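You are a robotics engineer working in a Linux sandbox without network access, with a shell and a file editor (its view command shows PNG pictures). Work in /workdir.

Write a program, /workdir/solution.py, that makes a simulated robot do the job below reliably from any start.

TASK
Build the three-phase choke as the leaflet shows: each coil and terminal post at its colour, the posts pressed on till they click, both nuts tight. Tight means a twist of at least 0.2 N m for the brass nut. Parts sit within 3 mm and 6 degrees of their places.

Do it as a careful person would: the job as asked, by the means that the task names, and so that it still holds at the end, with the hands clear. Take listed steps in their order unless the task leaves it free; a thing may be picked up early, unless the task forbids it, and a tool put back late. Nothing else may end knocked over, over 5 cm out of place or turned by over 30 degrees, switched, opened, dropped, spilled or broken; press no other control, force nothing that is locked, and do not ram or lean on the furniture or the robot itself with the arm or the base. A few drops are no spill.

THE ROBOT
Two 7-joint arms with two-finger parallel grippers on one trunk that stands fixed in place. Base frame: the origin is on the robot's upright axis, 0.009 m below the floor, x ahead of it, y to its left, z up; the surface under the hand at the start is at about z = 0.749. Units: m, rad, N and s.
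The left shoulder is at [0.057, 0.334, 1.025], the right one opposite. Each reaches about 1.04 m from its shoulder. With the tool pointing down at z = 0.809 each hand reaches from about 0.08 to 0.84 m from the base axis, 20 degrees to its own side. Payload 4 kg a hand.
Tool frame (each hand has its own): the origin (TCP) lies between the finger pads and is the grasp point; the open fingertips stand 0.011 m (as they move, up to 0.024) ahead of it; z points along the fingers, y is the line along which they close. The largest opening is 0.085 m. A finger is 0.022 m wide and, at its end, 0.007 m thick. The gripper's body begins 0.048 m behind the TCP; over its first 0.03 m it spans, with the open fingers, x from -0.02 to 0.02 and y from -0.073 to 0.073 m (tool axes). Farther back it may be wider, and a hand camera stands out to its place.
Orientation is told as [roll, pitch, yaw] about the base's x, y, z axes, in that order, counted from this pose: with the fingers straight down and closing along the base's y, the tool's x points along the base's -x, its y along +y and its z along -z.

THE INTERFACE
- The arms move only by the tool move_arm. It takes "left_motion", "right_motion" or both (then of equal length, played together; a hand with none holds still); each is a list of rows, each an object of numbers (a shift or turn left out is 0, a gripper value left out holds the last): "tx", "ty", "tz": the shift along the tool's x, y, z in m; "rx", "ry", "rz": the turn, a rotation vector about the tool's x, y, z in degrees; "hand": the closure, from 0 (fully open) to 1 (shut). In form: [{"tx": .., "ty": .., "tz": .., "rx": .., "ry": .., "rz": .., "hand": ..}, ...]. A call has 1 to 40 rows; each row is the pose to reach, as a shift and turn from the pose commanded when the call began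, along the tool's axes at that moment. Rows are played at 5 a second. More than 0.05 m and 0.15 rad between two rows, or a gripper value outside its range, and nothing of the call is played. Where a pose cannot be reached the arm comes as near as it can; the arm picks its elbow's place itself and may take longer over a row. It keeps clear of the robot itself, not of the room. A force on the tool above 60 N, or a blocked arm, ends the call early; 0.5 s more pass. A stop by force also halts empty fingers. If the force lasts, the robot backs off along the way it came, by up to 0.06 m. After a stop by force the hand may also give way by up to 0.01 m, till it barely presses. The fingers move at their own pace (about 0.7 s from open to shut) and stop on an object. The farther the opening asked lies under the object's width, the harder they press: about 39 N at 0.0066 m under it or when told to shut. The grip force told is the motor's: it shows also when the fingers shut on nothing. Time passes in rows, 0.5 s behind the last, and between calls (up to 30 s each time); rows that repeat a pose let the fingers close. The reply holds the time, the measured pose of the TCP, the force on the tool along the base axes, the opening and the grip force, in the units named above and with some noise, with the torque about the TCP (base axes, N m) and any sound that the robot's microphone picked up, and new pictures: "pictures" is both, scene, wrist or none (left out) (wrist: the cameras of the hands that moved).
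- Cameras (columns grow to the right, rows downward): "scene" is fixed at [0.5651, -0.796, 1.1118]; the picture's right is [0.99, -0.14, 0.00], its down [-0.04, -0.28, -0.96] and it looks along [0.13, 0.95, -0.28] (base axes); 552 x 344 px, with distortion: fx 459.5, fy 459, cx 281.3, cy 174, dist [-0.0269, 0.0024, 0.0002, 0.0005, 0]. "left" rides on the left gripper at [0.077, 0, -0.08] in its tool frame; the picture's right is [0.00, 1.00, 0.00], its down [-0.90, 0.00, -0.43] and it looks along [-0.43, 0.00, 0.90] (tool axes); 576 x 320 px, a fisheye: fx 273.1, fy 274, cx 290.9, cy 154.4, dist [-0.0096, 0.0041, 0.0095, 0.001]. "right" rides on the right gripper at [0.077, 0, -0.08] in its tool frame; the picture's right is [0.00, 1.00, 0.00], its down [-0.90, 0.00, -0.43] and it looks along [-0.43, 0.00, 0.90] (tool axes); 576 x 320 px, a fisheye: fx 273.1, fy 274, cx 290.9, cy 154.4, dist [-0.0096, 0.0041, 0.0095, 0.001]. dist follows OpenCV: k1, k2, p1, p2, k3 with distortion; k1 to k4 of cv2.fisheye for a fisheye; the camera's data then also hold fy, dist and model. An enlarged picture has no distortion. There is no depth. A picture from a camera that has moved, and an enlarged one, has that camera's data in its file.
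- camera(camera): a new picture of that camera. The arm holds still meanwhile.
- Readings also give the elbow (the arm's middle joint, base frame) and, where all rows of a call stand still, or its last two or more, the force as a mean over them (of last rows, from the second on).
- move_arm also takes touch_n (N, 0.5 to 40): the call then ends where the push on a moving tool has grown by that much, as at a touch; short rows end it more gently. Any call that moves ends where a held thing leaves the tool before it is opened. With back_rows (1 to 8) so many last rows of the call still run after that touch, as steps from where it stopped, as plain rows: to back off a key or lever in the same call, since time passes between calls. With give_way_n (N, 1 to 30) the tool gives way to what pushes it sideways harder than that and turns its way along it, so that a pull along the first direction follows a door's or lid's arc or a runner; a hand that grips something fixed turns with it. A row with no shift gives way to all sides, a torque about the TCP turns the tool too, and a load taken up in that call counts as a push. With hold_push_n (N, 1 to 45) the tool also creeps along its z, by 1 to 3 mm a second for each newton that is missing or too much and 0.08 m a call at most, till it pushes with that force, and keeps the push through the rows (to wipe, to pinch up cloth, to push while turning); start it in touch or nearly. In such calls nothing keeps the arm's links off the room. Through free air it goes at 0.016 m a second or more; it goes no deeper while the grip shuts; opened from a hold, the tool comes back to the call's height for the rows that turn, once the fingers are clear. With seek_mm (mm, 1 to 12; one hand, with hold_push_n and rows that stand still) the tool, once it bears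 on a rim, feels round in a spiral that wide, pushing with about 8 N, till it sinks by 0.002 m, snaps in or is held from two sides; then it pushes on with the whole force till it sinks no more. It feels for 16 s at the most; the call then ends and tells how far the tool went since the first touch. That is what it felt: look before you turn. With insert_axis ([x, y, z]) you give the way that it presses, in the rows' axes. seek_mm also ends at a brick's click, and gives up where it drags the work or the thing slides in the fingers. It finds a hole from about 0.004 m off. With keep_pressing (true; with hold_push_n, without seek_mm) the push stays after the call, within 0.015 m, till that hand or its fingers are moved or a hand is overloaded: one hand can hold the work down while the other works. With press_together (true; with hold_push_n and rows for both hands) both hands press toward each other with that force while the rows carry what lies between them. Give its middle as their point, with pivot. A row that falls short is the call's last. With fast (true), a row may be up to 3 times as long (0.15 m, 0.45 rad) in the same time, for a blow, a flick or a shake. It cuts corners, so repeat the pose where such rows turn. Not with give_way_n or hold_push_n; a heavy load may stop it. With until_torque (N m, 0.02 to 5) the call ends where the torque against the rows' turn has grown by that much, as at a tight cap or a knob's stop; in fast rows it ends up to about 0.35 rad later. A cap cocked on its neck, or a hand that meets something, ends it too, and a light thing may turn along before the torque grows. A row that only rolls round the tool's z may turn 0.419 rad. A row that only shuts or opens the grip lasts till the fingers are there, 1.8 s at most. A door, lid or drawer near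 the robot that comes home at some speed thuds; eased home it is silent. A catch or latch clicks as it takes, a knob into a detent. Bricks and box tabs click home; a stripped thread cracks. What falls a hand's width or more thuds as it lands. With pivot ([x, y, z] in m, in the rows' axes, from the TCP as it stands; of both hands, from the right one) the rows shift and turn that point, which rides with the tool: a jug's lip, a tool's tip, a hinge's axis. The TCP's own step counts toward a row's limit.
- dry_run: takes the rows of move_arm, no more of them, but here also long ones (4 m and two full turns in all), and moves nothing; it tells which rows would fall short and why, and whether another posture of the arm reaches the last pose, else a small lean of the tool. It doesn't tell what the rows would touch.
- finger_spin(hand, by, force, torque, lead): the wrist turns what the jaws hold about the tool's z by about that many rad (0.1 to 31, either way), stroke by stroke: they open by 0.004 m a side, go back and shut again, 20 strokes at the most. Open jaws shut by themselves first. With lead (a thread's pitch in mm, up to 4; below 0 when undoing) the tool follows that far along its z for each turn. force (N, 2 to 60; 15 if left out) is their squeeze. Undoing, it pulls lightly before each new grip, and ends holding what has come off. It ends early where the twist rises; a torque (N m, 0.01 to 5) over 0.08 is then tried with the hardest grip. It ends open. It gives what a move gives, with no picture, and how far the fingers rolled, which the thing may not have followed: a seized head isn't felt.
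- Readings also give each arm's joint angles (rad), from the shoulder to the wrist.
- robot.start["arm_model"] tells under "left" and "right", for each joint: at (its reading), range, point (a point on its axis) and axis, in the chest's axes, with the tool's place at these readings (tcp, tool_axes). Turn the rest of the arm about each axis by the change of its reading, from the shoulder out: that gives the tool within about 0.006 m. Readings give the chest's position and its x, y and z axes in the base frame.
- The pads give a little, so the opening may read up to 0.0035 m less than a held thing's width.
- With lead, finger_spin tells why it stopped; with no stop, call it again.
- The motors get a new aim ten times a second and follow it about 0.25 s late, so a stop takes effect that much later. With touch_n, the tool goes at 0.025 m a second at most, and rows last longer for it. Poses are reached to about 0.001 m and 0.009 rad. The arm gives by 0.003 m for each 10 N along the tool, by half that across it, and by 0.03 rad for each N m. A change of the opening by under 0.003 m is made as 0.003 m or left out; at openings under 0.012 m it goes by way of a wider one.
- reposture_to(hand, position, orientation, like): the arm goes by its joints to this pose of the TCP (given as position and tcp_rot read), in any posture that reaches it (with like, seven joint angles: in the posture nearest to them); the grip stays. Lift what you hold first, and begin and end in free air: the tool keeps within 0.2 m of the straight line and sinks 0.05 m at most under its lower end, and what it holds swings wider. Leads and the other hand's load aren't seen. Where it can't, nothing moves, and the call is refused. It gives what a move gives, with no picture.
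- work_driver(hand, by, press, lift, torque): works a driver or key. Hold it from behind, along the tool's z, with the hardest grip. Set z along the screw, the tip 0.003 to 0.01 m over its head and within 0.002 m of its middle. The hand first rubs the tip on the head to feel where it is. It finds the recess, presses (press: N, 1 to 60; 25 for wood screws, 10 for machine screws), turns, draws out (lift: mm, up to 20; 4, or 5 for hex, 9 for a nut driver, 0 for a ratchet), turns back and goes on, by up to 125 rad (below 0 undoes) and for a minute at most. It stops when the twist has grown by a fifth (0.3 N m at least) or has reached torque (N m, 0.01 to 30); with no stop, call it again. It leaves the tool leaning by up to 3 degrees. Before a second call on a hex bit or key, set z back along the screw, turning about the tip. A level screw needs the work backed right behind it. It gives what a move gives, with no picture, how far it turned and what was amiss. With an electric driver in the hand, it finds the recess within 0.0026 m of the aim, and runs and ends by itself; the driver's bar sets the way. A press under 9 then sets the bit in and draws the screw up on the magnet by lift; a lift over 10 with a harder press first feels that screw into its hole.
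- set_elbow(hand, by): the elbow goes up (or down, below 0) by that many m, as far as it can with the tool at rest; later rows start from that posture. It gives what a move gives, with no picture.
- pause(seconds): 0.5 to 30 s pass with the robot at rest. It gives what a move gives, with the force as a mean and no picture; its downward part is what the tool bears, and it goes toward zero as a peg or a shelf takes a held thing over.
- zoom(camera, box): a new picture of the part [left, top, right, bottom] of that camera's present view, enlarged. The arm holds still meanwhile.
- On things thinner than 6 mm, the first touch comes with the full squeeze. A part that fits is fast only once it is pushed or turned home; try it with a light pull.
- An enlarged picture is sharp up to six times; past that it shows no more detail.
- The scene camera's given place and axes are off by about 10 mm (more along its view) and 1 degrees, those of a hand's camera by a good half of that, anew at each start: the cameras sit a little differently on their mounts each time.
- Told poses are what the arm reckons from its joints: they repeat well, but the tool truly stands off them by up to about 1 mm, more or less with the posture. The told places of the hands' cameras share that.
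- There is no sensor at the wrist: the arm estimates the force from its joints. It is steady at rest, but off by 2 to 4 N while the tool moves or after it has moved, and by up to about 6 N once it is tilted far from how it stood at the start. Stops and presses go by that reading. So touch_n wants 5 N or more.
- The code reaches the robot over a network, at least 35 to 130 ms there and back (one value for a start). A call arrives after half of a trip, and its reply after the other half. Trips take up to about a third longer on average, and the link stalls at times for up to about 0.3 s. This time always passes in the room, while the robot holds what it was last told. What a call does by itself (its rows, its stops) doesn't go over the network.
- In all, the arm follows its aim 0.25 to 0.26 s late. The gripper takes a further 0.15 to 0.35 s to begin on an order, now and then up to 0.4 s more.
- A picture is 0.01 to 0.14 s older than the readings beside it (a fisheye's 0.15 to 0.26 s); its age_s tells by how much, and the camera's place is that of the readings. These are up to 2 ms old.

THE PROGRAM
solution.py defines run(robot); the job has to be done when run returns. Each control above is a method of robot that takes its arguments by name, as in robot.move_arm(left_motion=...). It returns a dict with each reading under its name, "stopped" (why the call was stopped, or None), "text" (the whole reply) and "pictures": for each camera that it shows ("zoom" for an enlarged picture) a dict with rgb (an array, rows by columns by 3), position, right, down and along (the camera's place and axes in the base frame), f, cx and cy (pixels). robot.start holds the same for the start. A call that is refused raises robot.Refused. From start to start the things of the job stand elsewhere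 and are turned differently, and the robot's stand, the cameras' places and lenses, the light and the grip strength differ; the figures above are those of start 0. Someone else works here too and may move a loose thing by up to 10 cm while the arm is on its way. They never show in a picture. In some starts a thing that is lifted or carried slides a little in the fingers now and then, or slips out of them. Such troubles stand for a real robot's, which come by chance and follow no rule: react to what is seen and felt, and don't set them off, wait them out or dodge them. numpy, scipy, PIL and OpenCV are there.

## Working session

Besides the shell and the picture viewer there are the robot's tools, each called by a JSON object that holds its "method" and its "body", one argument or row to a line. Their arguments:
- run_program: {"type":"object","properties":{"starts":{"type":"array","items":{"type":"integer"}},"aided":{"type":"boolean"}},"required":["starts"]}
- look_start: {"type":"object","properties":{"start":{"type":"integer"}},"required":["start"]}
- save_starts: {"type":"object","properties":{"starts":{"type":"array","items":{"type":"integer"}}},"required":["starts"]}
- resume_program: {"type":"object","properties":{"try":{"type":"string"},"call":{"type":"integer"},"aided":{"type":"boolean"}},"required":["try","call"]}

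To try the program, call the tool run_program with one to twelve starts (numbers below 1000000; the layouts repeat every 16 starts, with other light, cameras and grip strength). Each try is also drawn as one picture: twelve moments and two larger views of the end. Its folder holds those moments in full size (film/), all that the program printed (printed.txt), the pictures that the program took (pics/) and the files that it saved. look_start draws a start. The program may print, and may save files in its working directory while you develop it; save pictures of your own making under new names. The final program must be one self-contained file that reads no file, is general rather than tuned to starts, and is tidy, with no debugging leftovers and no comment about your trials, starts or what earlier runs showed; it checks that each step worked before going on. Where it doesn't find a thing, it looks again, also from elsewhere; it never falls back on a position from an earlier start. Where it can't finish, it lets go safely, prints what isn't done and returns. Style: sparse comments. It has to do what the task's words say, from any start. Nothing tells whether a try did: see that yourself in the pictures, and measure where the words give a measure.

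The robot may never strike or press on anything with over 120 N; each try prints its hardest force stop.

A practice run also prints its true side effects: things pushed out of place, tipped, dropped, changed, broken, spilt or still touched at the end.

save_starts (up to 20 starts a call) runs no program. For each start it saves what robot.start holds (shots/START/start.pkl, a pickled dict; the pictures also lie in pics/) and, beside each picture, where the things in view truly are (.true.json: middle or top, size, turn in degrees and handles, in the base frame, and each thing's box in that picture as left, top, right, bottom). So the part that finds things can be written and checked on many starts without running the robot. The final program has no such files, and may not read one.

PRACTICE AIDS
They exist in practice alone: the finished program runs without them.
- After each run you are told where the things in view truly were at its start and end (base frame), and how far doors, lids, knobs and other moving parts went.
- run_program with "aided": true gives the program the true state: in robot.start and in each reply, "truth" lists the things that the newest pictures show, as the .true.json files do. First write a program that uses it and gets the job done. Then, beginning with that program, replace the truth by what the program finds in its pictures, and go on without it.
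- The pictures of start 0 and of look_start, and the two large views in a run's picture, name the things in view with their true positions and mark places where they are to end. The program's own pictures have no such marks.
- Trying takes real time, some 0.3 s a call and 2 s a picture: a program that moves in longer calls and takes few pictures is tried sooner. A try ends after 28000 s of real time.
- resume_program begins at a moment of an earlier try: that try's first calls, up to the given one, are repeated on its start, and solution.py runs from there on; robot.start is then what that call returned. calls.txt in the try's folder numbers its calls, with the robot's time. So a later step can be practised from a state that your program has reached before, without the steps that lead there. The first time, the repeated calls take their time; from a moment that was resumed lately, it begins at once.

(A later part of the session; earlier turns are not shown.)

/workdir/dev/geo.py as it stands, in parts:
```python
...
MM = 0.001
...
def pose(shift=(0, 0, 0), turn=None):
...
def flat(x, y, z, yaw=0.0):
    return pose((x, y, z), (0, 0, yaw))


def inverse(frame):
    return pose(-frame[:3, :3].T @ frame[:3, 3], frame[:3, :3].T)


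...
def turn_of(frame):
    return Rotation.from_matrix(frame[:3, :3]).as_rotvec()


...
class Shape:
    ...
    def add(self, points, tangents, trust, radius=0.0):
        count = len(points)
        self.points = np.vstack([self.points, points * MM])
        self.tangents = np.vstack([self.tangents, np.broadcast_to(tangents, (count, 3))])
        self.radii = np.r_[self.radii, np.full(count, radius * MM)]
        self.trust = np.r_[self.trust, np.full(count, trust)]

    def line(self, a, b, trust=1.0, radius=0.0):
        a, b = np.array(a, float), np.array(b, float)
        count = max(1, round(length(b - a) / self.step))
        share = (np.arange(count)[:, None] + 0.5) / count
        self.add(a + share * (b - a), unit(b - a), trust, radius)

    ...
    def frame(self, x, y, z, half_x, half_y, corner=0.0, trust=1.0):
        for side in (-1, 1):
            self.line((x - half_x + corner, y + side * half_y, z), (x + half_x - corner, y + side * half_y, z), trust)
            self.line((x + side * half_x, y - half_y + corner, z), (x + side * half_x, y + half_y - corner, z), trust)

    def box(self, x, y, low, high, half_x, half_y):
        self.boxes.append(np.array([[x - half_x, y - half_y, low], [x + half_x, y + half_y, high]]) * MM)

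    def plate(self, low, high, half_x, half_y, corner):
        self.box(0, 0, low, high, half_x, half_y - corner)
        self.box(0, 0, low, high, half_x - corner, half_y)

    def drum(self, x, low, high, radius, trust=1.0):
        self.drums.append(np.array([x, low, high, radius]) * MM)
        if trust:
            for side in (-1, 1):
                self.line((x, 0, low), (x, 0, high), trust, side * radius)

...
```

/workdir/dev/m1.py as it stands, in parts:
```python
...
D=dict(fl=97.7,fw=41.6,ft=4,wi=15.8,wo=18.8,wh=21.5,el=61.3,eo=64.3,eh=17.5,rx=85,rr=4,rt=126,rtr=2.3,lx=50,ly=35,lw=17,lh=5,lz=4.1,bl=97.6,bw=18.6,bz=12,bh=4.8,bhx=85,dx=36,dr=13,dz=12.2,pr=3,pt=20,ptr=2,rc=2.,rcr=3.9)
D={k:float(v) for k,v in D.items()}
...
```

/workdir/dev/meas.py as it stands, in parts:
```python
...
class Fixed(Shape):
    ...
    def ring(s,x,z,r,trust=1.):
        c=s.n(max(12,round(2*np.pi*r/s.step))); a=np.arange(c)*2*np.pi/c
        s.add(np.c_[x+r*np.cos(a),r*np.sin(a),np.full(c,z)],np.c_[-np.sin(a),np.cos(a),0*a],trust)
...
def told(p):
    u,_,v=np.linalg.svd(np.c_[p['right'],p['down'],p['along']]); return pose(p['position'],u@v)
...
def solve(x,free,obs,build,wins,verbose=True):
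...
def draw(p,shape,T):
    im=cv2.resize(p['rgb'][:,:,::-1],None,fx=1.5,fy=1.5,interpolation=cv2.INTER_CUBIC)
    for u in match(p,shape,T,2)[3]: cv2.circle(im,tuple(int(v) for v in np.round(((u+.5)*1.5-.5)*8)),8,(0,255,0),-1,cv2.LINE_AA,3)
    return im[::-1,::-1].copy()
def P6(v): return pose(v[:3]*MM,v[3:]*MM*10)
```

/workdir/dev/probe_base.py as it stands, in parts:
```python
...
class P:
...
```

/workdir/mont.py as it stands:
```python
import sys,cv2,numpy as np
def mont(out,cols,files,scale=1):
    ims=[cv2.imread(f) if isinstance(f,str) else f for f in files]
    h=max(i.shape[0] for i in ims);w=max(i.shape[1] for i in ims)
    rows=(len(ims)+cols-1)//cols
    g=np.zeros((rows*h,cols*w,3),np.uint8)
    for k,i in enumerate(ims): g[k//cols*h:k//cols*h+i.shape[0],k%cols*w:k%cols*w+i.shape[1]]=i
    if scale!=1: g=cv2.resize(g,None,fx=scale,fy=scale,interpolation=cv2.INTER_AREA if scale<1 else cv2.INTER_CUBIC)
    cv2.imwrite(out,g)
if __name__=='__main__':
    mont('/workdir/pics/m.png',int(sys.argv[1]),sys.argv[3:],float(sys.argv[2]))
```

View /workdir/pics/m.png

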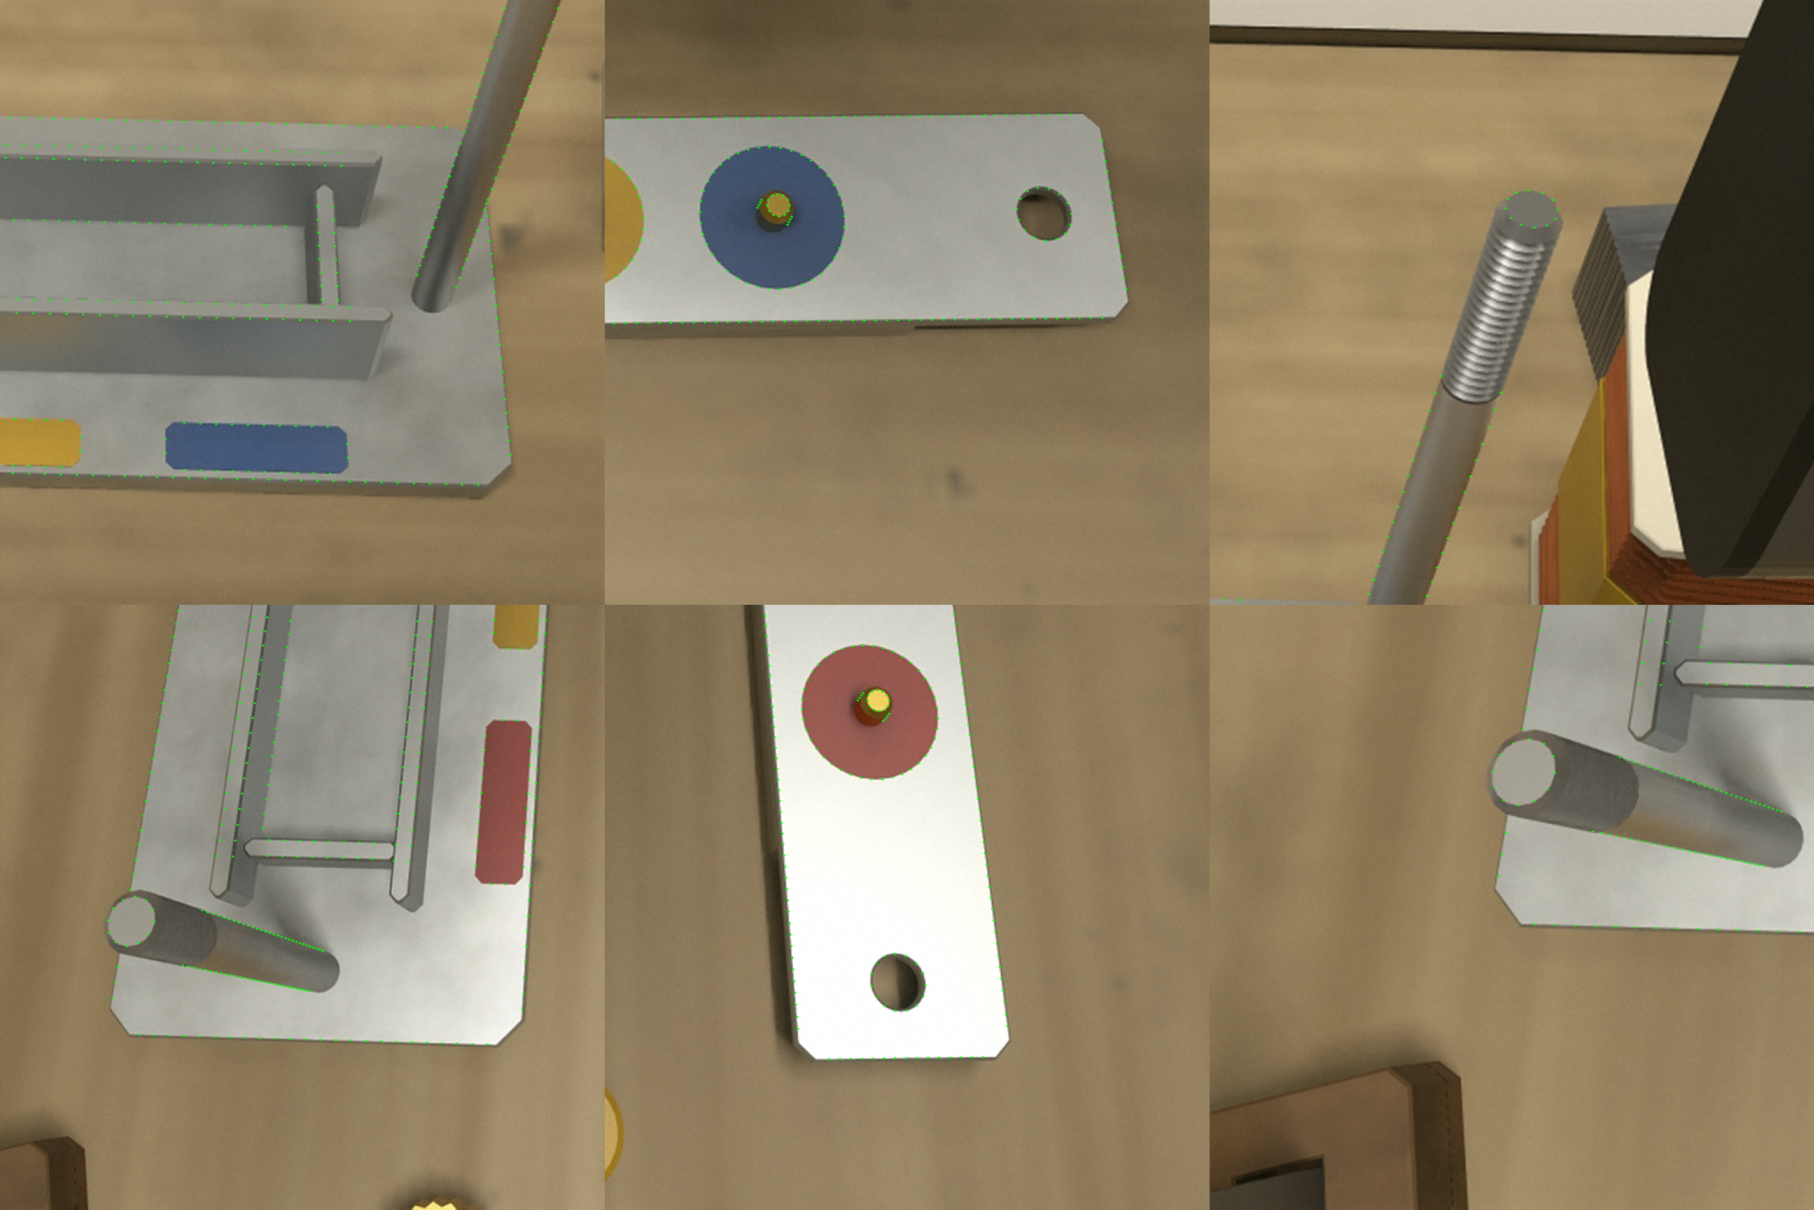

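```bash
cd /workdir/dev
cat > m2.py <<'EOF'
from m1 import *
import m1
D.update(fl=97.6,fw=41.6,wi=16.2,wo=19.2,wh=24.,el=61.2,eo=64.2,eh=18.,rr=3.9,rt=125.2,rtr=3.,lz=4.2,bh=4.87,dz=12.15)
old=pickle.load(open('m1.pkl','rb'))
G=dict(px=11.,pn=11.,cr=6.,t=7.,pl=37.5,tip0=10.5,tip5=22.,tip8=24.)
def fing(x,w,tip,key):
    g=type('o',(),x); f=Fixed(key,1.5)
    for s in(-1,1):
        y=s*w/2
        f.line((-g.px,y,tip-g.pl+1),(-g.px,y,tip-g.cr)); f.line((-g.px+g.cr,y,tip),(g.pn-g.cr,y,tip))
        a=np.radians(np.arange(5,90,10.)); f.add(np.c_[-g.px+g.cr-g.cr*np.cos(a),0*a+y,tip-g.cr+g.cr*np.sin(a)],np.c_[np.sin(a),0*a,np.cos(a)],1)
        a=np.radians(np.arange(50,90,10.)); f.add(np.c_[g.pn-g.cr+g.cr*np.cos(a),0*a+y,tip-g.cr+g.cr*np.sin(a)],np.c_[-np.sin(a),0*a,np.cos(a)],1)
        a=np.arctan2(76-g.pn,80+tip-3); c=(g.pn-g.cr+g.cr*np.cos(a),tip-g.cr+g.cr*np.sin(a))
        f.line((c[0],y+s*1.5,c[1]),(c[0],y+s*6,c[1]))
        f.line((g.pn,y+s*g.t,tip-g.cr-4),(g.pn,y+s*g.t,tip-g.cr))
        f.line((-g.px,y+s*.7,tip-g.pl),(-g.px,y+s*3.5,tip-g.pl))
    return f
if __name__=='__main__':
  X=dict(G); obs=[]; names=[]
  for s in(2,7,9):
    L=pickle.load(open(f'/workdir/runs/005_start{s}/log.pkl','rb'))
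    for h in('right','left'):
        x=old[s,h]; x.update(D)
        def fn(p,k):
            C=told(p)
            return lambda x: inverse(C@P6(x['m']))@flat(*(x[k][:3]*MM),x[k][3]/100)
        wide=[(p,k.lower(),fn(p,k)) for n,hh,p,l,t in L if hh==h and n[-2]=='v' for k in 'FB']
        solve(x,['m','F','B'],wide,m1.build,[3,2,1.5,1],0); solve(x,['m','F','B'],wide,m1.build,[1]); print(s,h,x['m'],x['F'])
        k=f'{s}{h}'; names.append(k); X['m'+k]=x['m'].copy()
        R0=np.diag([-1.,1,-1])
        Ms=[inverse(pose(l[h+'_position'],Rotation.from_euler('xyz',l[h+'_tcp_rot']).as_matrix()@R0))@told(p) for n,hh,p,l,t in L if hh==h]
        TM=pose(np.mean(Ms,0)[:3,3],Rotation.from_matrix(np.mean(Ms,0)[:3,:3]).as_matrix()); x['TM']=TM
        ws={}
        for n,hh,p,l,t in L:
            if hh==h and '_f' in n:
                w='0' if '_ff' in n else n[-1]; ws[w]=l[h+'_grip_width']*1e3
                obs.append((p,k+w,(lambda k,TM:lambda x: inverse(TM@P6(x['m'+k])))(k,TM)))
        X['w'+k]=np.array([ws[w] for w in '058']); x['w']=X['w'+k].copy()
  def build(x): return {k+w:fing(x,x['w'+k][i],x['tip'+w],k+w) for k in names for i,w in enumerate('058')}
  solve(X,list(G)+['w'+k for k in names],obs,build,[2,1.5,1,1]); print({k:round(X[k],2) for k in G})
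  solve(X,[k for k in G if k not in('px','tip5')]+['w'+k for k in names]+['m'+k for k in names],obs,build,[1,.6,.4]); print({k:round(X[k],2) for k in G})
  for (s,h),x in old.items():
      k=f'{s}{h}'; E=x['TM']@P6(x['m'])@inverse(x['TM']@P6(X['m'+k]))
      print(k,X['w'+k],x['w'],'tcp diff',E[:3,3]*1e3,'rot mrad',turn_of(E)*1e3)
  pickle.dump((old,X),open('m2.pkl','wb')); S=build(X); mont('/workdir/pics/m.png',3,[draw(p,S[k],f(X)) for p,k,f in [obs[1],obs[3],obs[-1]]],.6)
EOF
time python3 m2.py
```

```text
win 1 n 5133 med 0.147
2 right [-3.341 -0.99   5.892  0.495 -0.031 -1.546] [ 591.225   -8.457  739.319 -155.423]
win 1 n 5131 med 0.222
2 left [-1.963  1.648  3.215 -0.172 -0.714  0.194] [ 590.692  -10.099  741.327 -157.469]
win 1 n 5051 med 0.163
7 right [ 2.622 -8.646 -7.584  0.26  -0.704 -0.122] [ 605.967   -1.92   743.153 -159.356]
win 1 n 5091 med 0.154
7 left [ -5.424  -0.685 -10.658   0.519  -0.428   0.717] [ 606.455   -1.823  742.664 -159.548]
win 1 n 5081 med 0.163
9 right [-2.723 -6.248  1.697  0.39  -0.419 -0.706] [ 630.389   16.156  738.67  -178.163]
win 1 n 5110 med 0.135
9 left [ 6.872 -2.309  1.501 -0.128  0.625  1.119] [ 629.74    14.968  739.244 -179.354]
win 2 n 2290 med 1.0
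win 1.5 n 2271 med 0.673
win 1 n 2178 med 0.505
win 1 n 2155 med 0.44
{'px': np.float64(11.64), 'pn': np.float64(10.63), 'cr': np.float64(5.21), 't': np.float64(6.49), 'pl': np.float64(37.69), 'tip0': np.float64(11.41), 'tip5': np.float64(22.85), 'tip8': np.float64(24.53)}
win 1 n 2198 med 0.336
win 0.6 n 2117 med 0.269
win 0.4 n 2064 med 0.256
{'px': np.float64(11.64), 'pn': np.float64(10.57), 'cr': np.float64(5.09), 't': np.float64(6.59), 'pl': np.float64(37.72), 'tip0': np.float64(11.46), 'tip5': np.float64(22.85), 'tip8': np.float64(24.95)}
2right [85.86  42.485 18.245] [85.3 43.3 17.2] tcp diff [ 0.315 -0.276  0.139] rot mrad [-1.134  1.455  5.178]
2left [86.35  43.937 17.905] [85.3 42.8 16.8] tcp diff [-0.047  0.134 -0.059] rot mrad [ 3.608 -0.169 -5.929]
7right [85.986 42.656 17.464] [85.1 42.2 17.3] tcp diff [-0.253  0.003  0.18 ] rot mrad [-0.238 -0.68   1.689]
7left [85.568 43.364 17.164] [85.1 43.2 17.3] tcp diff [0.181 0.548 0.325] rot mrad [-1.051  1.462 -1.509]
9right [85.956 43.296 17.096] [85.2 42.8 16.8] tcp diff [-0.301  0.005 -0.196] rot mrad [ 0.841 -1.265 -0.092]
9left [86.141 42.97  17.765] [85.2 42.4 17.6] tcp diff [ 0.002  0.3   -0.661] rot mrad [-4.771 -1.406  7.524]
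real	0m11.931s
user	0m15.847s
sys	0m0.330s
```

View /workdir/pics/m.png

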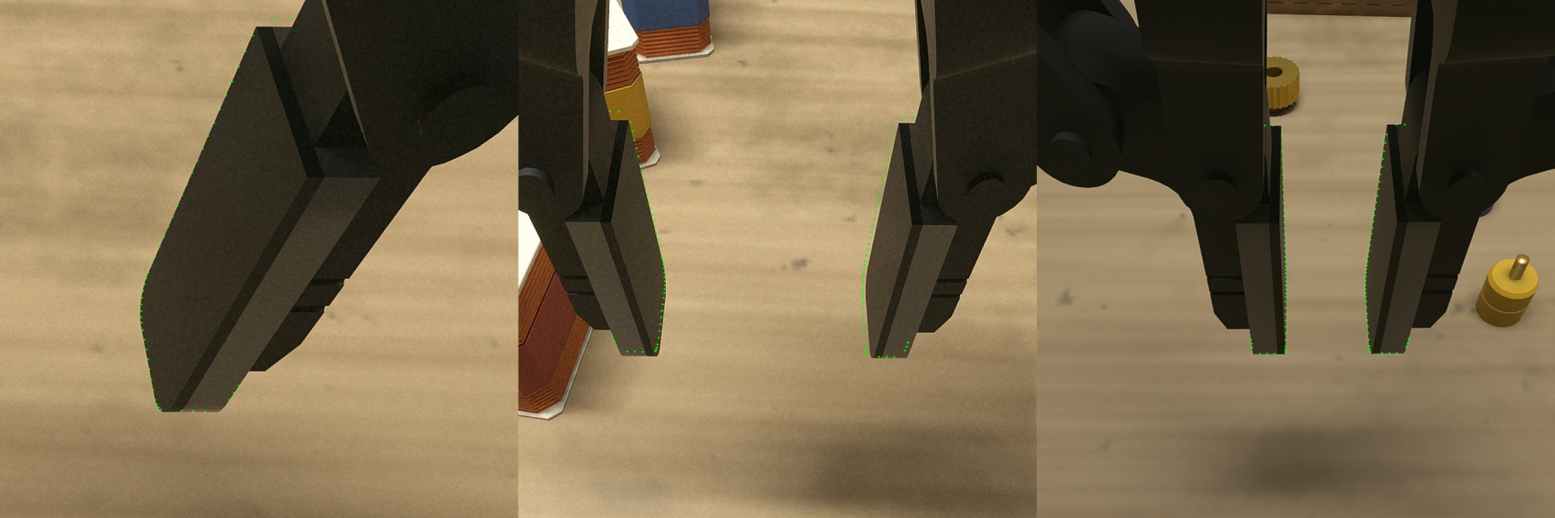

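```bash
cd /workdir/dev && cat > m3.py <<'EOF'
from m2 import *
import meas,json
old,X=pickle.load(open('m2.pkl','rb'))
for s in(2,7,9):
    L=pickle.load(open(f'/workdir/runs/005_start{s}/log.pkl','rb'))
    print([(t['name'],t['size']) for t in L[6][4] if t['name'] in('choke foot','clamp bar')])
    for h in('right','left'):
        x0=old[s,h]
        for v in range(5):
            x=dict(x0); x['c']=np.zeros(6); x['k']=np.zeros(1)
            def fn(p,k):
                C=told(p)@inverse(x['TM'])
                return lambda x: np.diag([1+x['k'][0]/300]*2+[1,1])@inverse(C@P6(x['c'])@x['TM']@P6(x['m']))@flat(*(x[k][:3]*MM),x[k][3]/100)
            obs=[(p,k.lower(),fn(p,k)) for n,hh,p,l,t in L if hh==h and f'_v{v}' in n for k in 'FB']
            solve(x,['c']+(['k'] if v%2==0 else []),obs,m1.build,[1,.7,.5,.5],0)
            R=(told(obs[0][0])@inverse(x['TM']))[:3,:3]
            print(s,h,v,'f err %.2f%%'%(x['k'][0]/3),'tool err world mm',R@x['c'][:3],'mrad',R@x['c'][3:]*10)
EOF
time python3 m3.py
```

```text
[('choke foot', [0.196, 0.084, 0.126]), ('clamp bar', [0.196, 0.038, 0.021])]
2 right 0 f err 0.80% tool err world mm [-1.326  0.018  1.901] mrad [-0.455 -1.666  0.648]
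2 right 1 f err 0.00% tool err world mm [-0.053 -0.691 -0.363] mrad [ 3.133 -0.991  0.675]
2 right 2 f err -0.28% tool err world mm [ 0.29   0.253 -1.   ] mrad [-0.503  0.018 -0.469]
2 right 3 f err 0.00% tool err world mm [-0.076  0.015  0.057] mrad [-0.371 -0.298 -0.022]
2 right 4 f err 0.12% tool err world mm [0.054 0.013 0.181] mrad [ 0.842  0.467 -0.44 ]
2 left 0 f err -0.01% tool err world mm [ 0.078 -0.187  0.127] mrad [1.556 1.463 0.089]
2 left 1 f err 0.00% tool err world mm [-0.167  0.408  0.46 ] mrad [-0.86   0.905 -0.31 ]
2 left 2 f err -0.00% tool err world mm [ 0.178 -0.66  -0.163] mrad [ 2.052  0.562 -0.133]
2 left 3 f err 0.00% tool err world mm [ 0.191 -0.308  0.182] mrad [ 0.706  0.74  -0.101]
2 left 4 f err -0.07% tool err world mm [ 0.016 -0.229 -0.186] mrad [ 0.863 -0.619  0.506]
[('choke foot', [0.196, 0.084, 0.126]), ('clamp bar', [0.196, 0.038, 0.021])]
7 right 0 f err -0.10% tool err world mm [ 0.308 -0.13  -0.204] mrad [ 0.963  1.93  -0.134]
7 right 1 f err 0.00% tool err world mm [-0.191  0.23  -0.175] mrad [-1.292 -1.528 -0.348]
7 right 2 f err 0.14% tool err world mm [ 0.349 -0.243  0.505] mrad [ 0.347  1.821 -0.335]
7 right 3 f err 0.00% tool err world mm [ 0.224 -0.118  0.136] mrad [ 0.031  0.724 -0.26 ]
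7 right 4 f err 0.01% tool err world mm [-0.136  0.105  0.149] mrad [-0.096 -0.355  0.124]
7 left 0 f err 0.28% tool err world mm [-0.402 -0.069  0.823] mrad [-0.853  0.475 -0.286]
7 left 1 f err 0.00% tool err world mm [-0.112  0.646 -0.342] mrad [-1.908 -1.5   -0.32 ]
7 left 2 f err 0.18% tool err world mm [-0.125  0.37   0.373] mrad [-0.522  0.394 -0.203]
7 left 3 f err 0.00% tool err world mm [ 0.143 -0.26  -0.273] mrad [0.771 0.487 0.307]
7 left 4 f err 0.27% tool err world mm [ 0.057 -0.534  0.928] mrad [ 0.666 -0.225  0.058]
[('choke foot', [0.196, 0.084, 0.126]), ('clamp bar', [0.196, 0.038, 0.021])]
9 right 0 f err -0.01% tool err world mm [ 0.142 -0.371 -0.19 ] mrad [0.574 0.433 0.144]
9 right 1 f err 0.00% tool err world mm [-0.131  0.065 -0.182] mrad [ 0.973 -0.794  0.041]
9 right 2 f err -0.07% tool err world mm [ 0.177 -0.215 -0.427] mrad [ 0.03   0.384 -0.015]
9 right 3 f err 0.00% tool err world mm [-0.017 -0.017 -0.156] mrad [-0.051 -0.022 -0.072]
9 right 4 f err -0.09% tool err world mm [-0.032  0.235 -0.407] mrad [-0.982  0.071 -0.226]
9 left 0 f err -0.32% tool err world mm [ 0.412 -0.519 -1.017] mrad [ 1.673  0.555 -0.101]
9 left 1 f err 0.00% tool err world mm [-0.04   0.576 -0.167] mrad [-2.591 -0.357 -0.563]
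9 left 2 f err -0.00% tool err world mm [ 0.135 -0.31  -0.123] mrad [ 0.367  0.819 -0.217]
9 left 3 f err 0.00% tool err world mm [-0.013 -0.212  0.135] mrad [0.806 0.343 0.826]
9 left 4 f err 0.56% tool err world mm [-0.868 -0.051  1.297] mrad [-0.253  0.303 -0.385]
real	0m6.479s
user	0m12.235s
sys	0m0.269s
```

```bash
cd /workdir/dev && cat > m4.py <<'EOF'
from m2 import *
old,X=pickle.load(open('m2.pkl','rb'))
obs=[];names=[]
for s in(2,7,9):
    L=pickle.load(open(f'/workdir/runs/005_start{s}/log.pkl','rb'))
    for h in('right','left'):
        k=f'{s}{h}'; names.append(k); TM=old[s,h]['TM']; X['w'+k]=old[s,h]['w']+.4; X['m'+k]=old[s,h]['m'].copy()
        for n,hh,p,l,t in L:
            if hh==h and '_f' in n:
                w='0' if '_ff' in n else n[-1]
                obs.append((p,k+w,(lambda k,TM:lambda x: inverse(TM@P6(x['m'+k])))(k,TM)))
X.update(px=11.,pn=11.,pl=37.5,cr=5.5,tip0=11.,tip5=22.3,tip8=24.3)
def build(x): return {k+w:fing(x,x['w'+k][i],x['tip'+w],k+w) for k in names for i,w in enumerate('058')}
def each(wins,fr):
    for k in names: solve(X,[f+k for f in fr],[o for o in obs if o[1][:-1]==k],lambda x:{k+w:fing(x,x['w'+k][i],x['tip'+w],k+w) for i,w in enumerate('058')},wins,0)
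for k in names: X['d'+k]=0.
each([3,3,2,1.5],'m'); each([1.5,1,1],'mwd')
solve(X,['cr','t','tip0','tip8']+['w'+k for k in names]+['m'+k for k in names],obs,build,[1,.6,.4,.4,.4]); print({k:round(X[k],2) for k in G})
for (s,h),x in old.items():
      k=f'{s}{h}'; E=x['TM']@P6(x['m'])@inverse(x['TM']@P6(X['m'+k]))
      print(k,X['w'+k],x['w'],'tcp diff',E[:3,3]*1e3,'rot mrad',turn_of(E)*1e3)
pickle.dump((old,X),open('m4.pkl','wb'))
EOF
time python3 m4.py
cat > m5.py <<'EOF'
from meas import *
from mont import mont
old,X=pickle.load(open('m4.pkl','rb'))
L={l[0]:l for l in pickle.load(open('/workdir/runs/004_start2/log.pkl','rb'))}
def cam(n):
    _,h,p,_,_=L[n]; return told(p)@P6(old[2,h]['m'])
def ray(n,u,v):
    p=L[n][2]; C=cam(n); return C[:3,3],C[:3,:3]@[(575-u-p['cx'])/p['f'],(575-v-p['cy'])/p['f'],1]
Z={h:old[2,h]['F'][2] for h in('left','right')}
def atz(n,u,v,z):
    o,d=ray(n,u,v); return (o+d*((Z[L[n][1]]+z)*MM-o[2])/d[2])*1e3
def fit(name,build,D,P,views,free,wins=(2,1.5,1,.6,.4,.3)):
    x={k:float(v) for k,v in D.items()}; h=L[views[0]][1]; x['P']=np.array([P[0],P[1],np.radians(P[2])*100.])
    obs=[(L[n][2],'s',(lambda C:lambda x:inverse(C)@flat(x['P'][0]*MM,x['P'][1]*MM,Z[h]*MM,x['P'][2]/100))(cam(n))) for n in views]
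    b=lambda x:{'s':build(type('o',(),x),Fixed(name,1.))}
    solve(x,['P'],obs,b,[3,2],0); solve(x,['P']+free.split(),obs,b,wins,0)
    print(name,x['P'],{k:round(float(x[k]),2) for k in D}); return [draw(p,b(x)['s'],f(x)) for p,k,f in obs]
def coil(g,s):
    s.frame(0,0,g.h,g.a,g.b,4.5); s.frame(0,0,g.h,g.ia,g.ib,.5); s.plate(g.h-2,g.h,g.a,g.b,4); s.frame(0,0,0,g.a,g.b,4.5)
    s.plate(2,g.h-2,g.wa,g.wb,6)
    for z in(g.z0,g.z1): s.frame(0,0,z,g.wa,g.wb,7)
    for i in(-1,1):
        for j in(-1,1): s.line((i*g.wa,j*(g.wb-g.c),g.z0),(i*g.wa,j*(g.wb-g.c),g.z1)); s.line((i*(g.wa-g.c),j*g.wb,g.z0),(i*(g.wa-g.c),j*g.wb,g.z1))
    return s
def nut(g,s):
    s.ring(0,g.h,g.ri); s.drum(0,g.lo,g.h-.5,g.r); s.ring(0,g.h,g.rt,.3); s.ring(0,g.lo,g.r+.01,.3); s.ring(0,0,g.rc); return s
def post(g,s):
    s.drum(0,1,g.sh,g.r); s.ring(0,g.sh,g.r); s.ring(0,g.h,g.rt); s.ring(0,g.z0,g.r); s.drum(0,21,29,g.rs); s.ring(0,g.zg,g.r,.3); return s
def pack(g,s):
    for k in(-1,0,1):
        s.box(k*g.p,0,20,g.h,g.a,5); s.frame(k*g.p,0,g.h,g.a,5)
        for i in(-1,1):
            for j in(-1,1): s.line((k*g.p+i*g.a,j*5,30),(k*g.p+i*g.a,j*5,g.h))
    for k in(-1,1):
        for j in(-1,1): s.line((k*12,j*5,g.b),(k*38,j*5,g.b))
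    s.line((-58,-g.sl,g.rh),(58,-g.sl,g.rh)); s.line((-60,-g.ry,g.rh),(60,-g.ry,g.rh)); s.line((-60,-g.ry,0),(60,-g.ry,0))
    for k in(-1,1): s.line((k*g.rx,-10,g.rh),(k*g.rx,10,g.rh))
    return s
def bar(g,s):
    s.frame(0,0,g.h,97.6,18.6,4); s.plate(g.lo,g.h-.4,98,19,3)
    for k in(-1,0,1): s.ring(k*36,g.h+.15,13)
    s.line((-94,-19,g.lo),(94,-19,g.lo)); s.line((-55,-g.ly,g.z0),(55,-g.ly,g.z0))
    for k in(-1,1): s.line((k*g.lx,-g.ly,1),(k*g.lx,-g.ly,7))
    return s
def sleeve(g,s):
    for k in(-1,1): s.drum(k*g.p,g.hh,g.h-.4,g.r); s.ring(k*g.p,g.h,g.ri); s.ring(k*g.p,g.h,g.ro); s.ring(k*g.p,g.hh,g.hr)
    s.plate(0,g.hh,g.a,g.b,4); s.frame(0,0,g.hh,g.a,g.b,5); s.frame(0,0,0,g.a,g.b,5); return s
ims=fit('coil',coil,dict(h=56,a=23,b=28,ia=11.5,ib=16.5,wa=22.3,wb=27.3,z0=16,z1=40,c=6),(547,-165,-65),['coil_top','coil_front'],'h a b ia ib wa wb z0 z1 c')[1:]
ims+=fit('nut',nut,dict(h=16,ri=4.6,lo=4,r=13,rt=12.5,rc=8),(608,173,0),['post_top','post_front'],'h ri lo r rt rc')[1:]
ims+=fit('post',post,dict(sh=18.5,r=10,h=20,rt=8.5,z0=.5,rs=2.4,zg=9),(620,125,0),['post_top','post_front'],'sh r h rt z0 rs zg')[1:]
ims+=fit('pack',pack,dict(p=50,a=10,h=86,b=26,sl=6,rh=18,ry=17,rx=69),(679,197,-91),['pack_front','post_front'],'p a h b rh ry rx',(3,2,1.5,1,.6))[:1]
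ims+=fit('bar',bar,dict(h=12,lo=8,ly=19,z0=0,lx=60),(487,8,-90),['bar_top','bar_front','bar_front2','bar_end'],'h lo z0 lx')[1:2]
ims+=fit('sleeve',sleeve,dict(p=26,hh=26,h=104,r=7.5,ri=4.9,ro=7.3,hr=8.7,a=43,b=16),(696,0,-65),['foot_top','foot_front','foot_side'],'p hh h r ri ro hr a b',(3,2,1.5,1,.6))[1:2]
mont('/workdir/pics/m.png',3,ims,.6)
EOF
python3 m5.py
```

```text
win 1 n 2392 med 0.087
win 0.6 n 2393 med 0.08
win 0.4 n 2386 med 0.081
win 0.4 n 2386 med 0.078
win 0.4 n 2385 med 0.079
{'px': 11.0, 'pn': 11.0, 'cr': np.float64(5.07), 't': np.float64(6.55), 'pl': 37.5, 'tip0': np.float64(11.05), 'tip5': 22.3, 'tip8': np.float64(24.42)}
2right [85.329 43.166 17.155] [85.3 43.3 17.2] tcp diff [ 0.034 -0.807  1.45 ] rot mrad [ 1.299  1.284 -7.792]
2left [85.747 42.965 16.905] [85.3 42.8 16.8] tcp diff [-0.043  0.691  0.882] rot mrad [ 1.93   0.374 11.121]
7right [85.426 42.367 17.344] [85.1 42.2 17.3] tcp diff [-0.219  0.043 -0.003] rot mrad [0.589 0.591 2.709]
7left [85.575 43.215 17.198] [85.1 43.2 17.3] tcp diff [-0.366  0.378  0.787] rot mrad [-0.116 -0.52   4.554]
9right [85.376 42.982 16.971] [85.2 42.8 16.8] tcp diff [-0.275 -0.015 -0.342] rot mrad [ 0.794  0.939 -0.242]
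9left [85.354 42.504 17.537] [85.2 42.4 17.6] tcp diff [ 0.13   0.449 -0.908] rot mrad [ 0.952  1.592 10.717]
coil [ 546.45  -165.549 -112.481] {'h': 56.0, 'a': 23.0, 'b': 28.0, 'ia': 11.5, 'ib': 16.5, 'wa': 22.3, 'wb': 27.3, 'z0': 16.0, 'z1': 40.0, 'c': 6.0}
nut [607.404 173.405 -48.188] {'h': 15.18, 'ri': 4.31, 'lo': 4.02, 'r': 11.89, 'rt': 12.37, 'rc': 7.96}
post [619.1   125.031  19.934] {'sh': 17.43, 'r': 9.93, 'h': 19.25, 'rt': 8.72, 'z0': -0.63, 'rs': 2.39, 'zg': 8.65}
pack [ 677.942  197.572 -159.633] {'p': 49.81, 'a': 10.0, 'h': 85.29, 'b': 25.49, 'sl': 6.0, 'rh': 19.38, 'ry': 18.39, 'rx': 69.75}
bar [ 486.436    7.021 -155.575] {'h': 12.13, 'lo': 8.43, 'ly': 19.0, 'z0': -0.8, 'lx': 61.6}
sleeve [ 696.279   -0.34  -113.22 ] {'p': 25.85, 'hh': 22.93, 'h': 103.03, 'r': 7.49, 'ri': 4.81, 'ro': 7.0, 'hr': 8.13, 'a': 44.74, 'b': 18.12}
real	0m15.190s
user	0m16.775s
sys	0m0.348s
```

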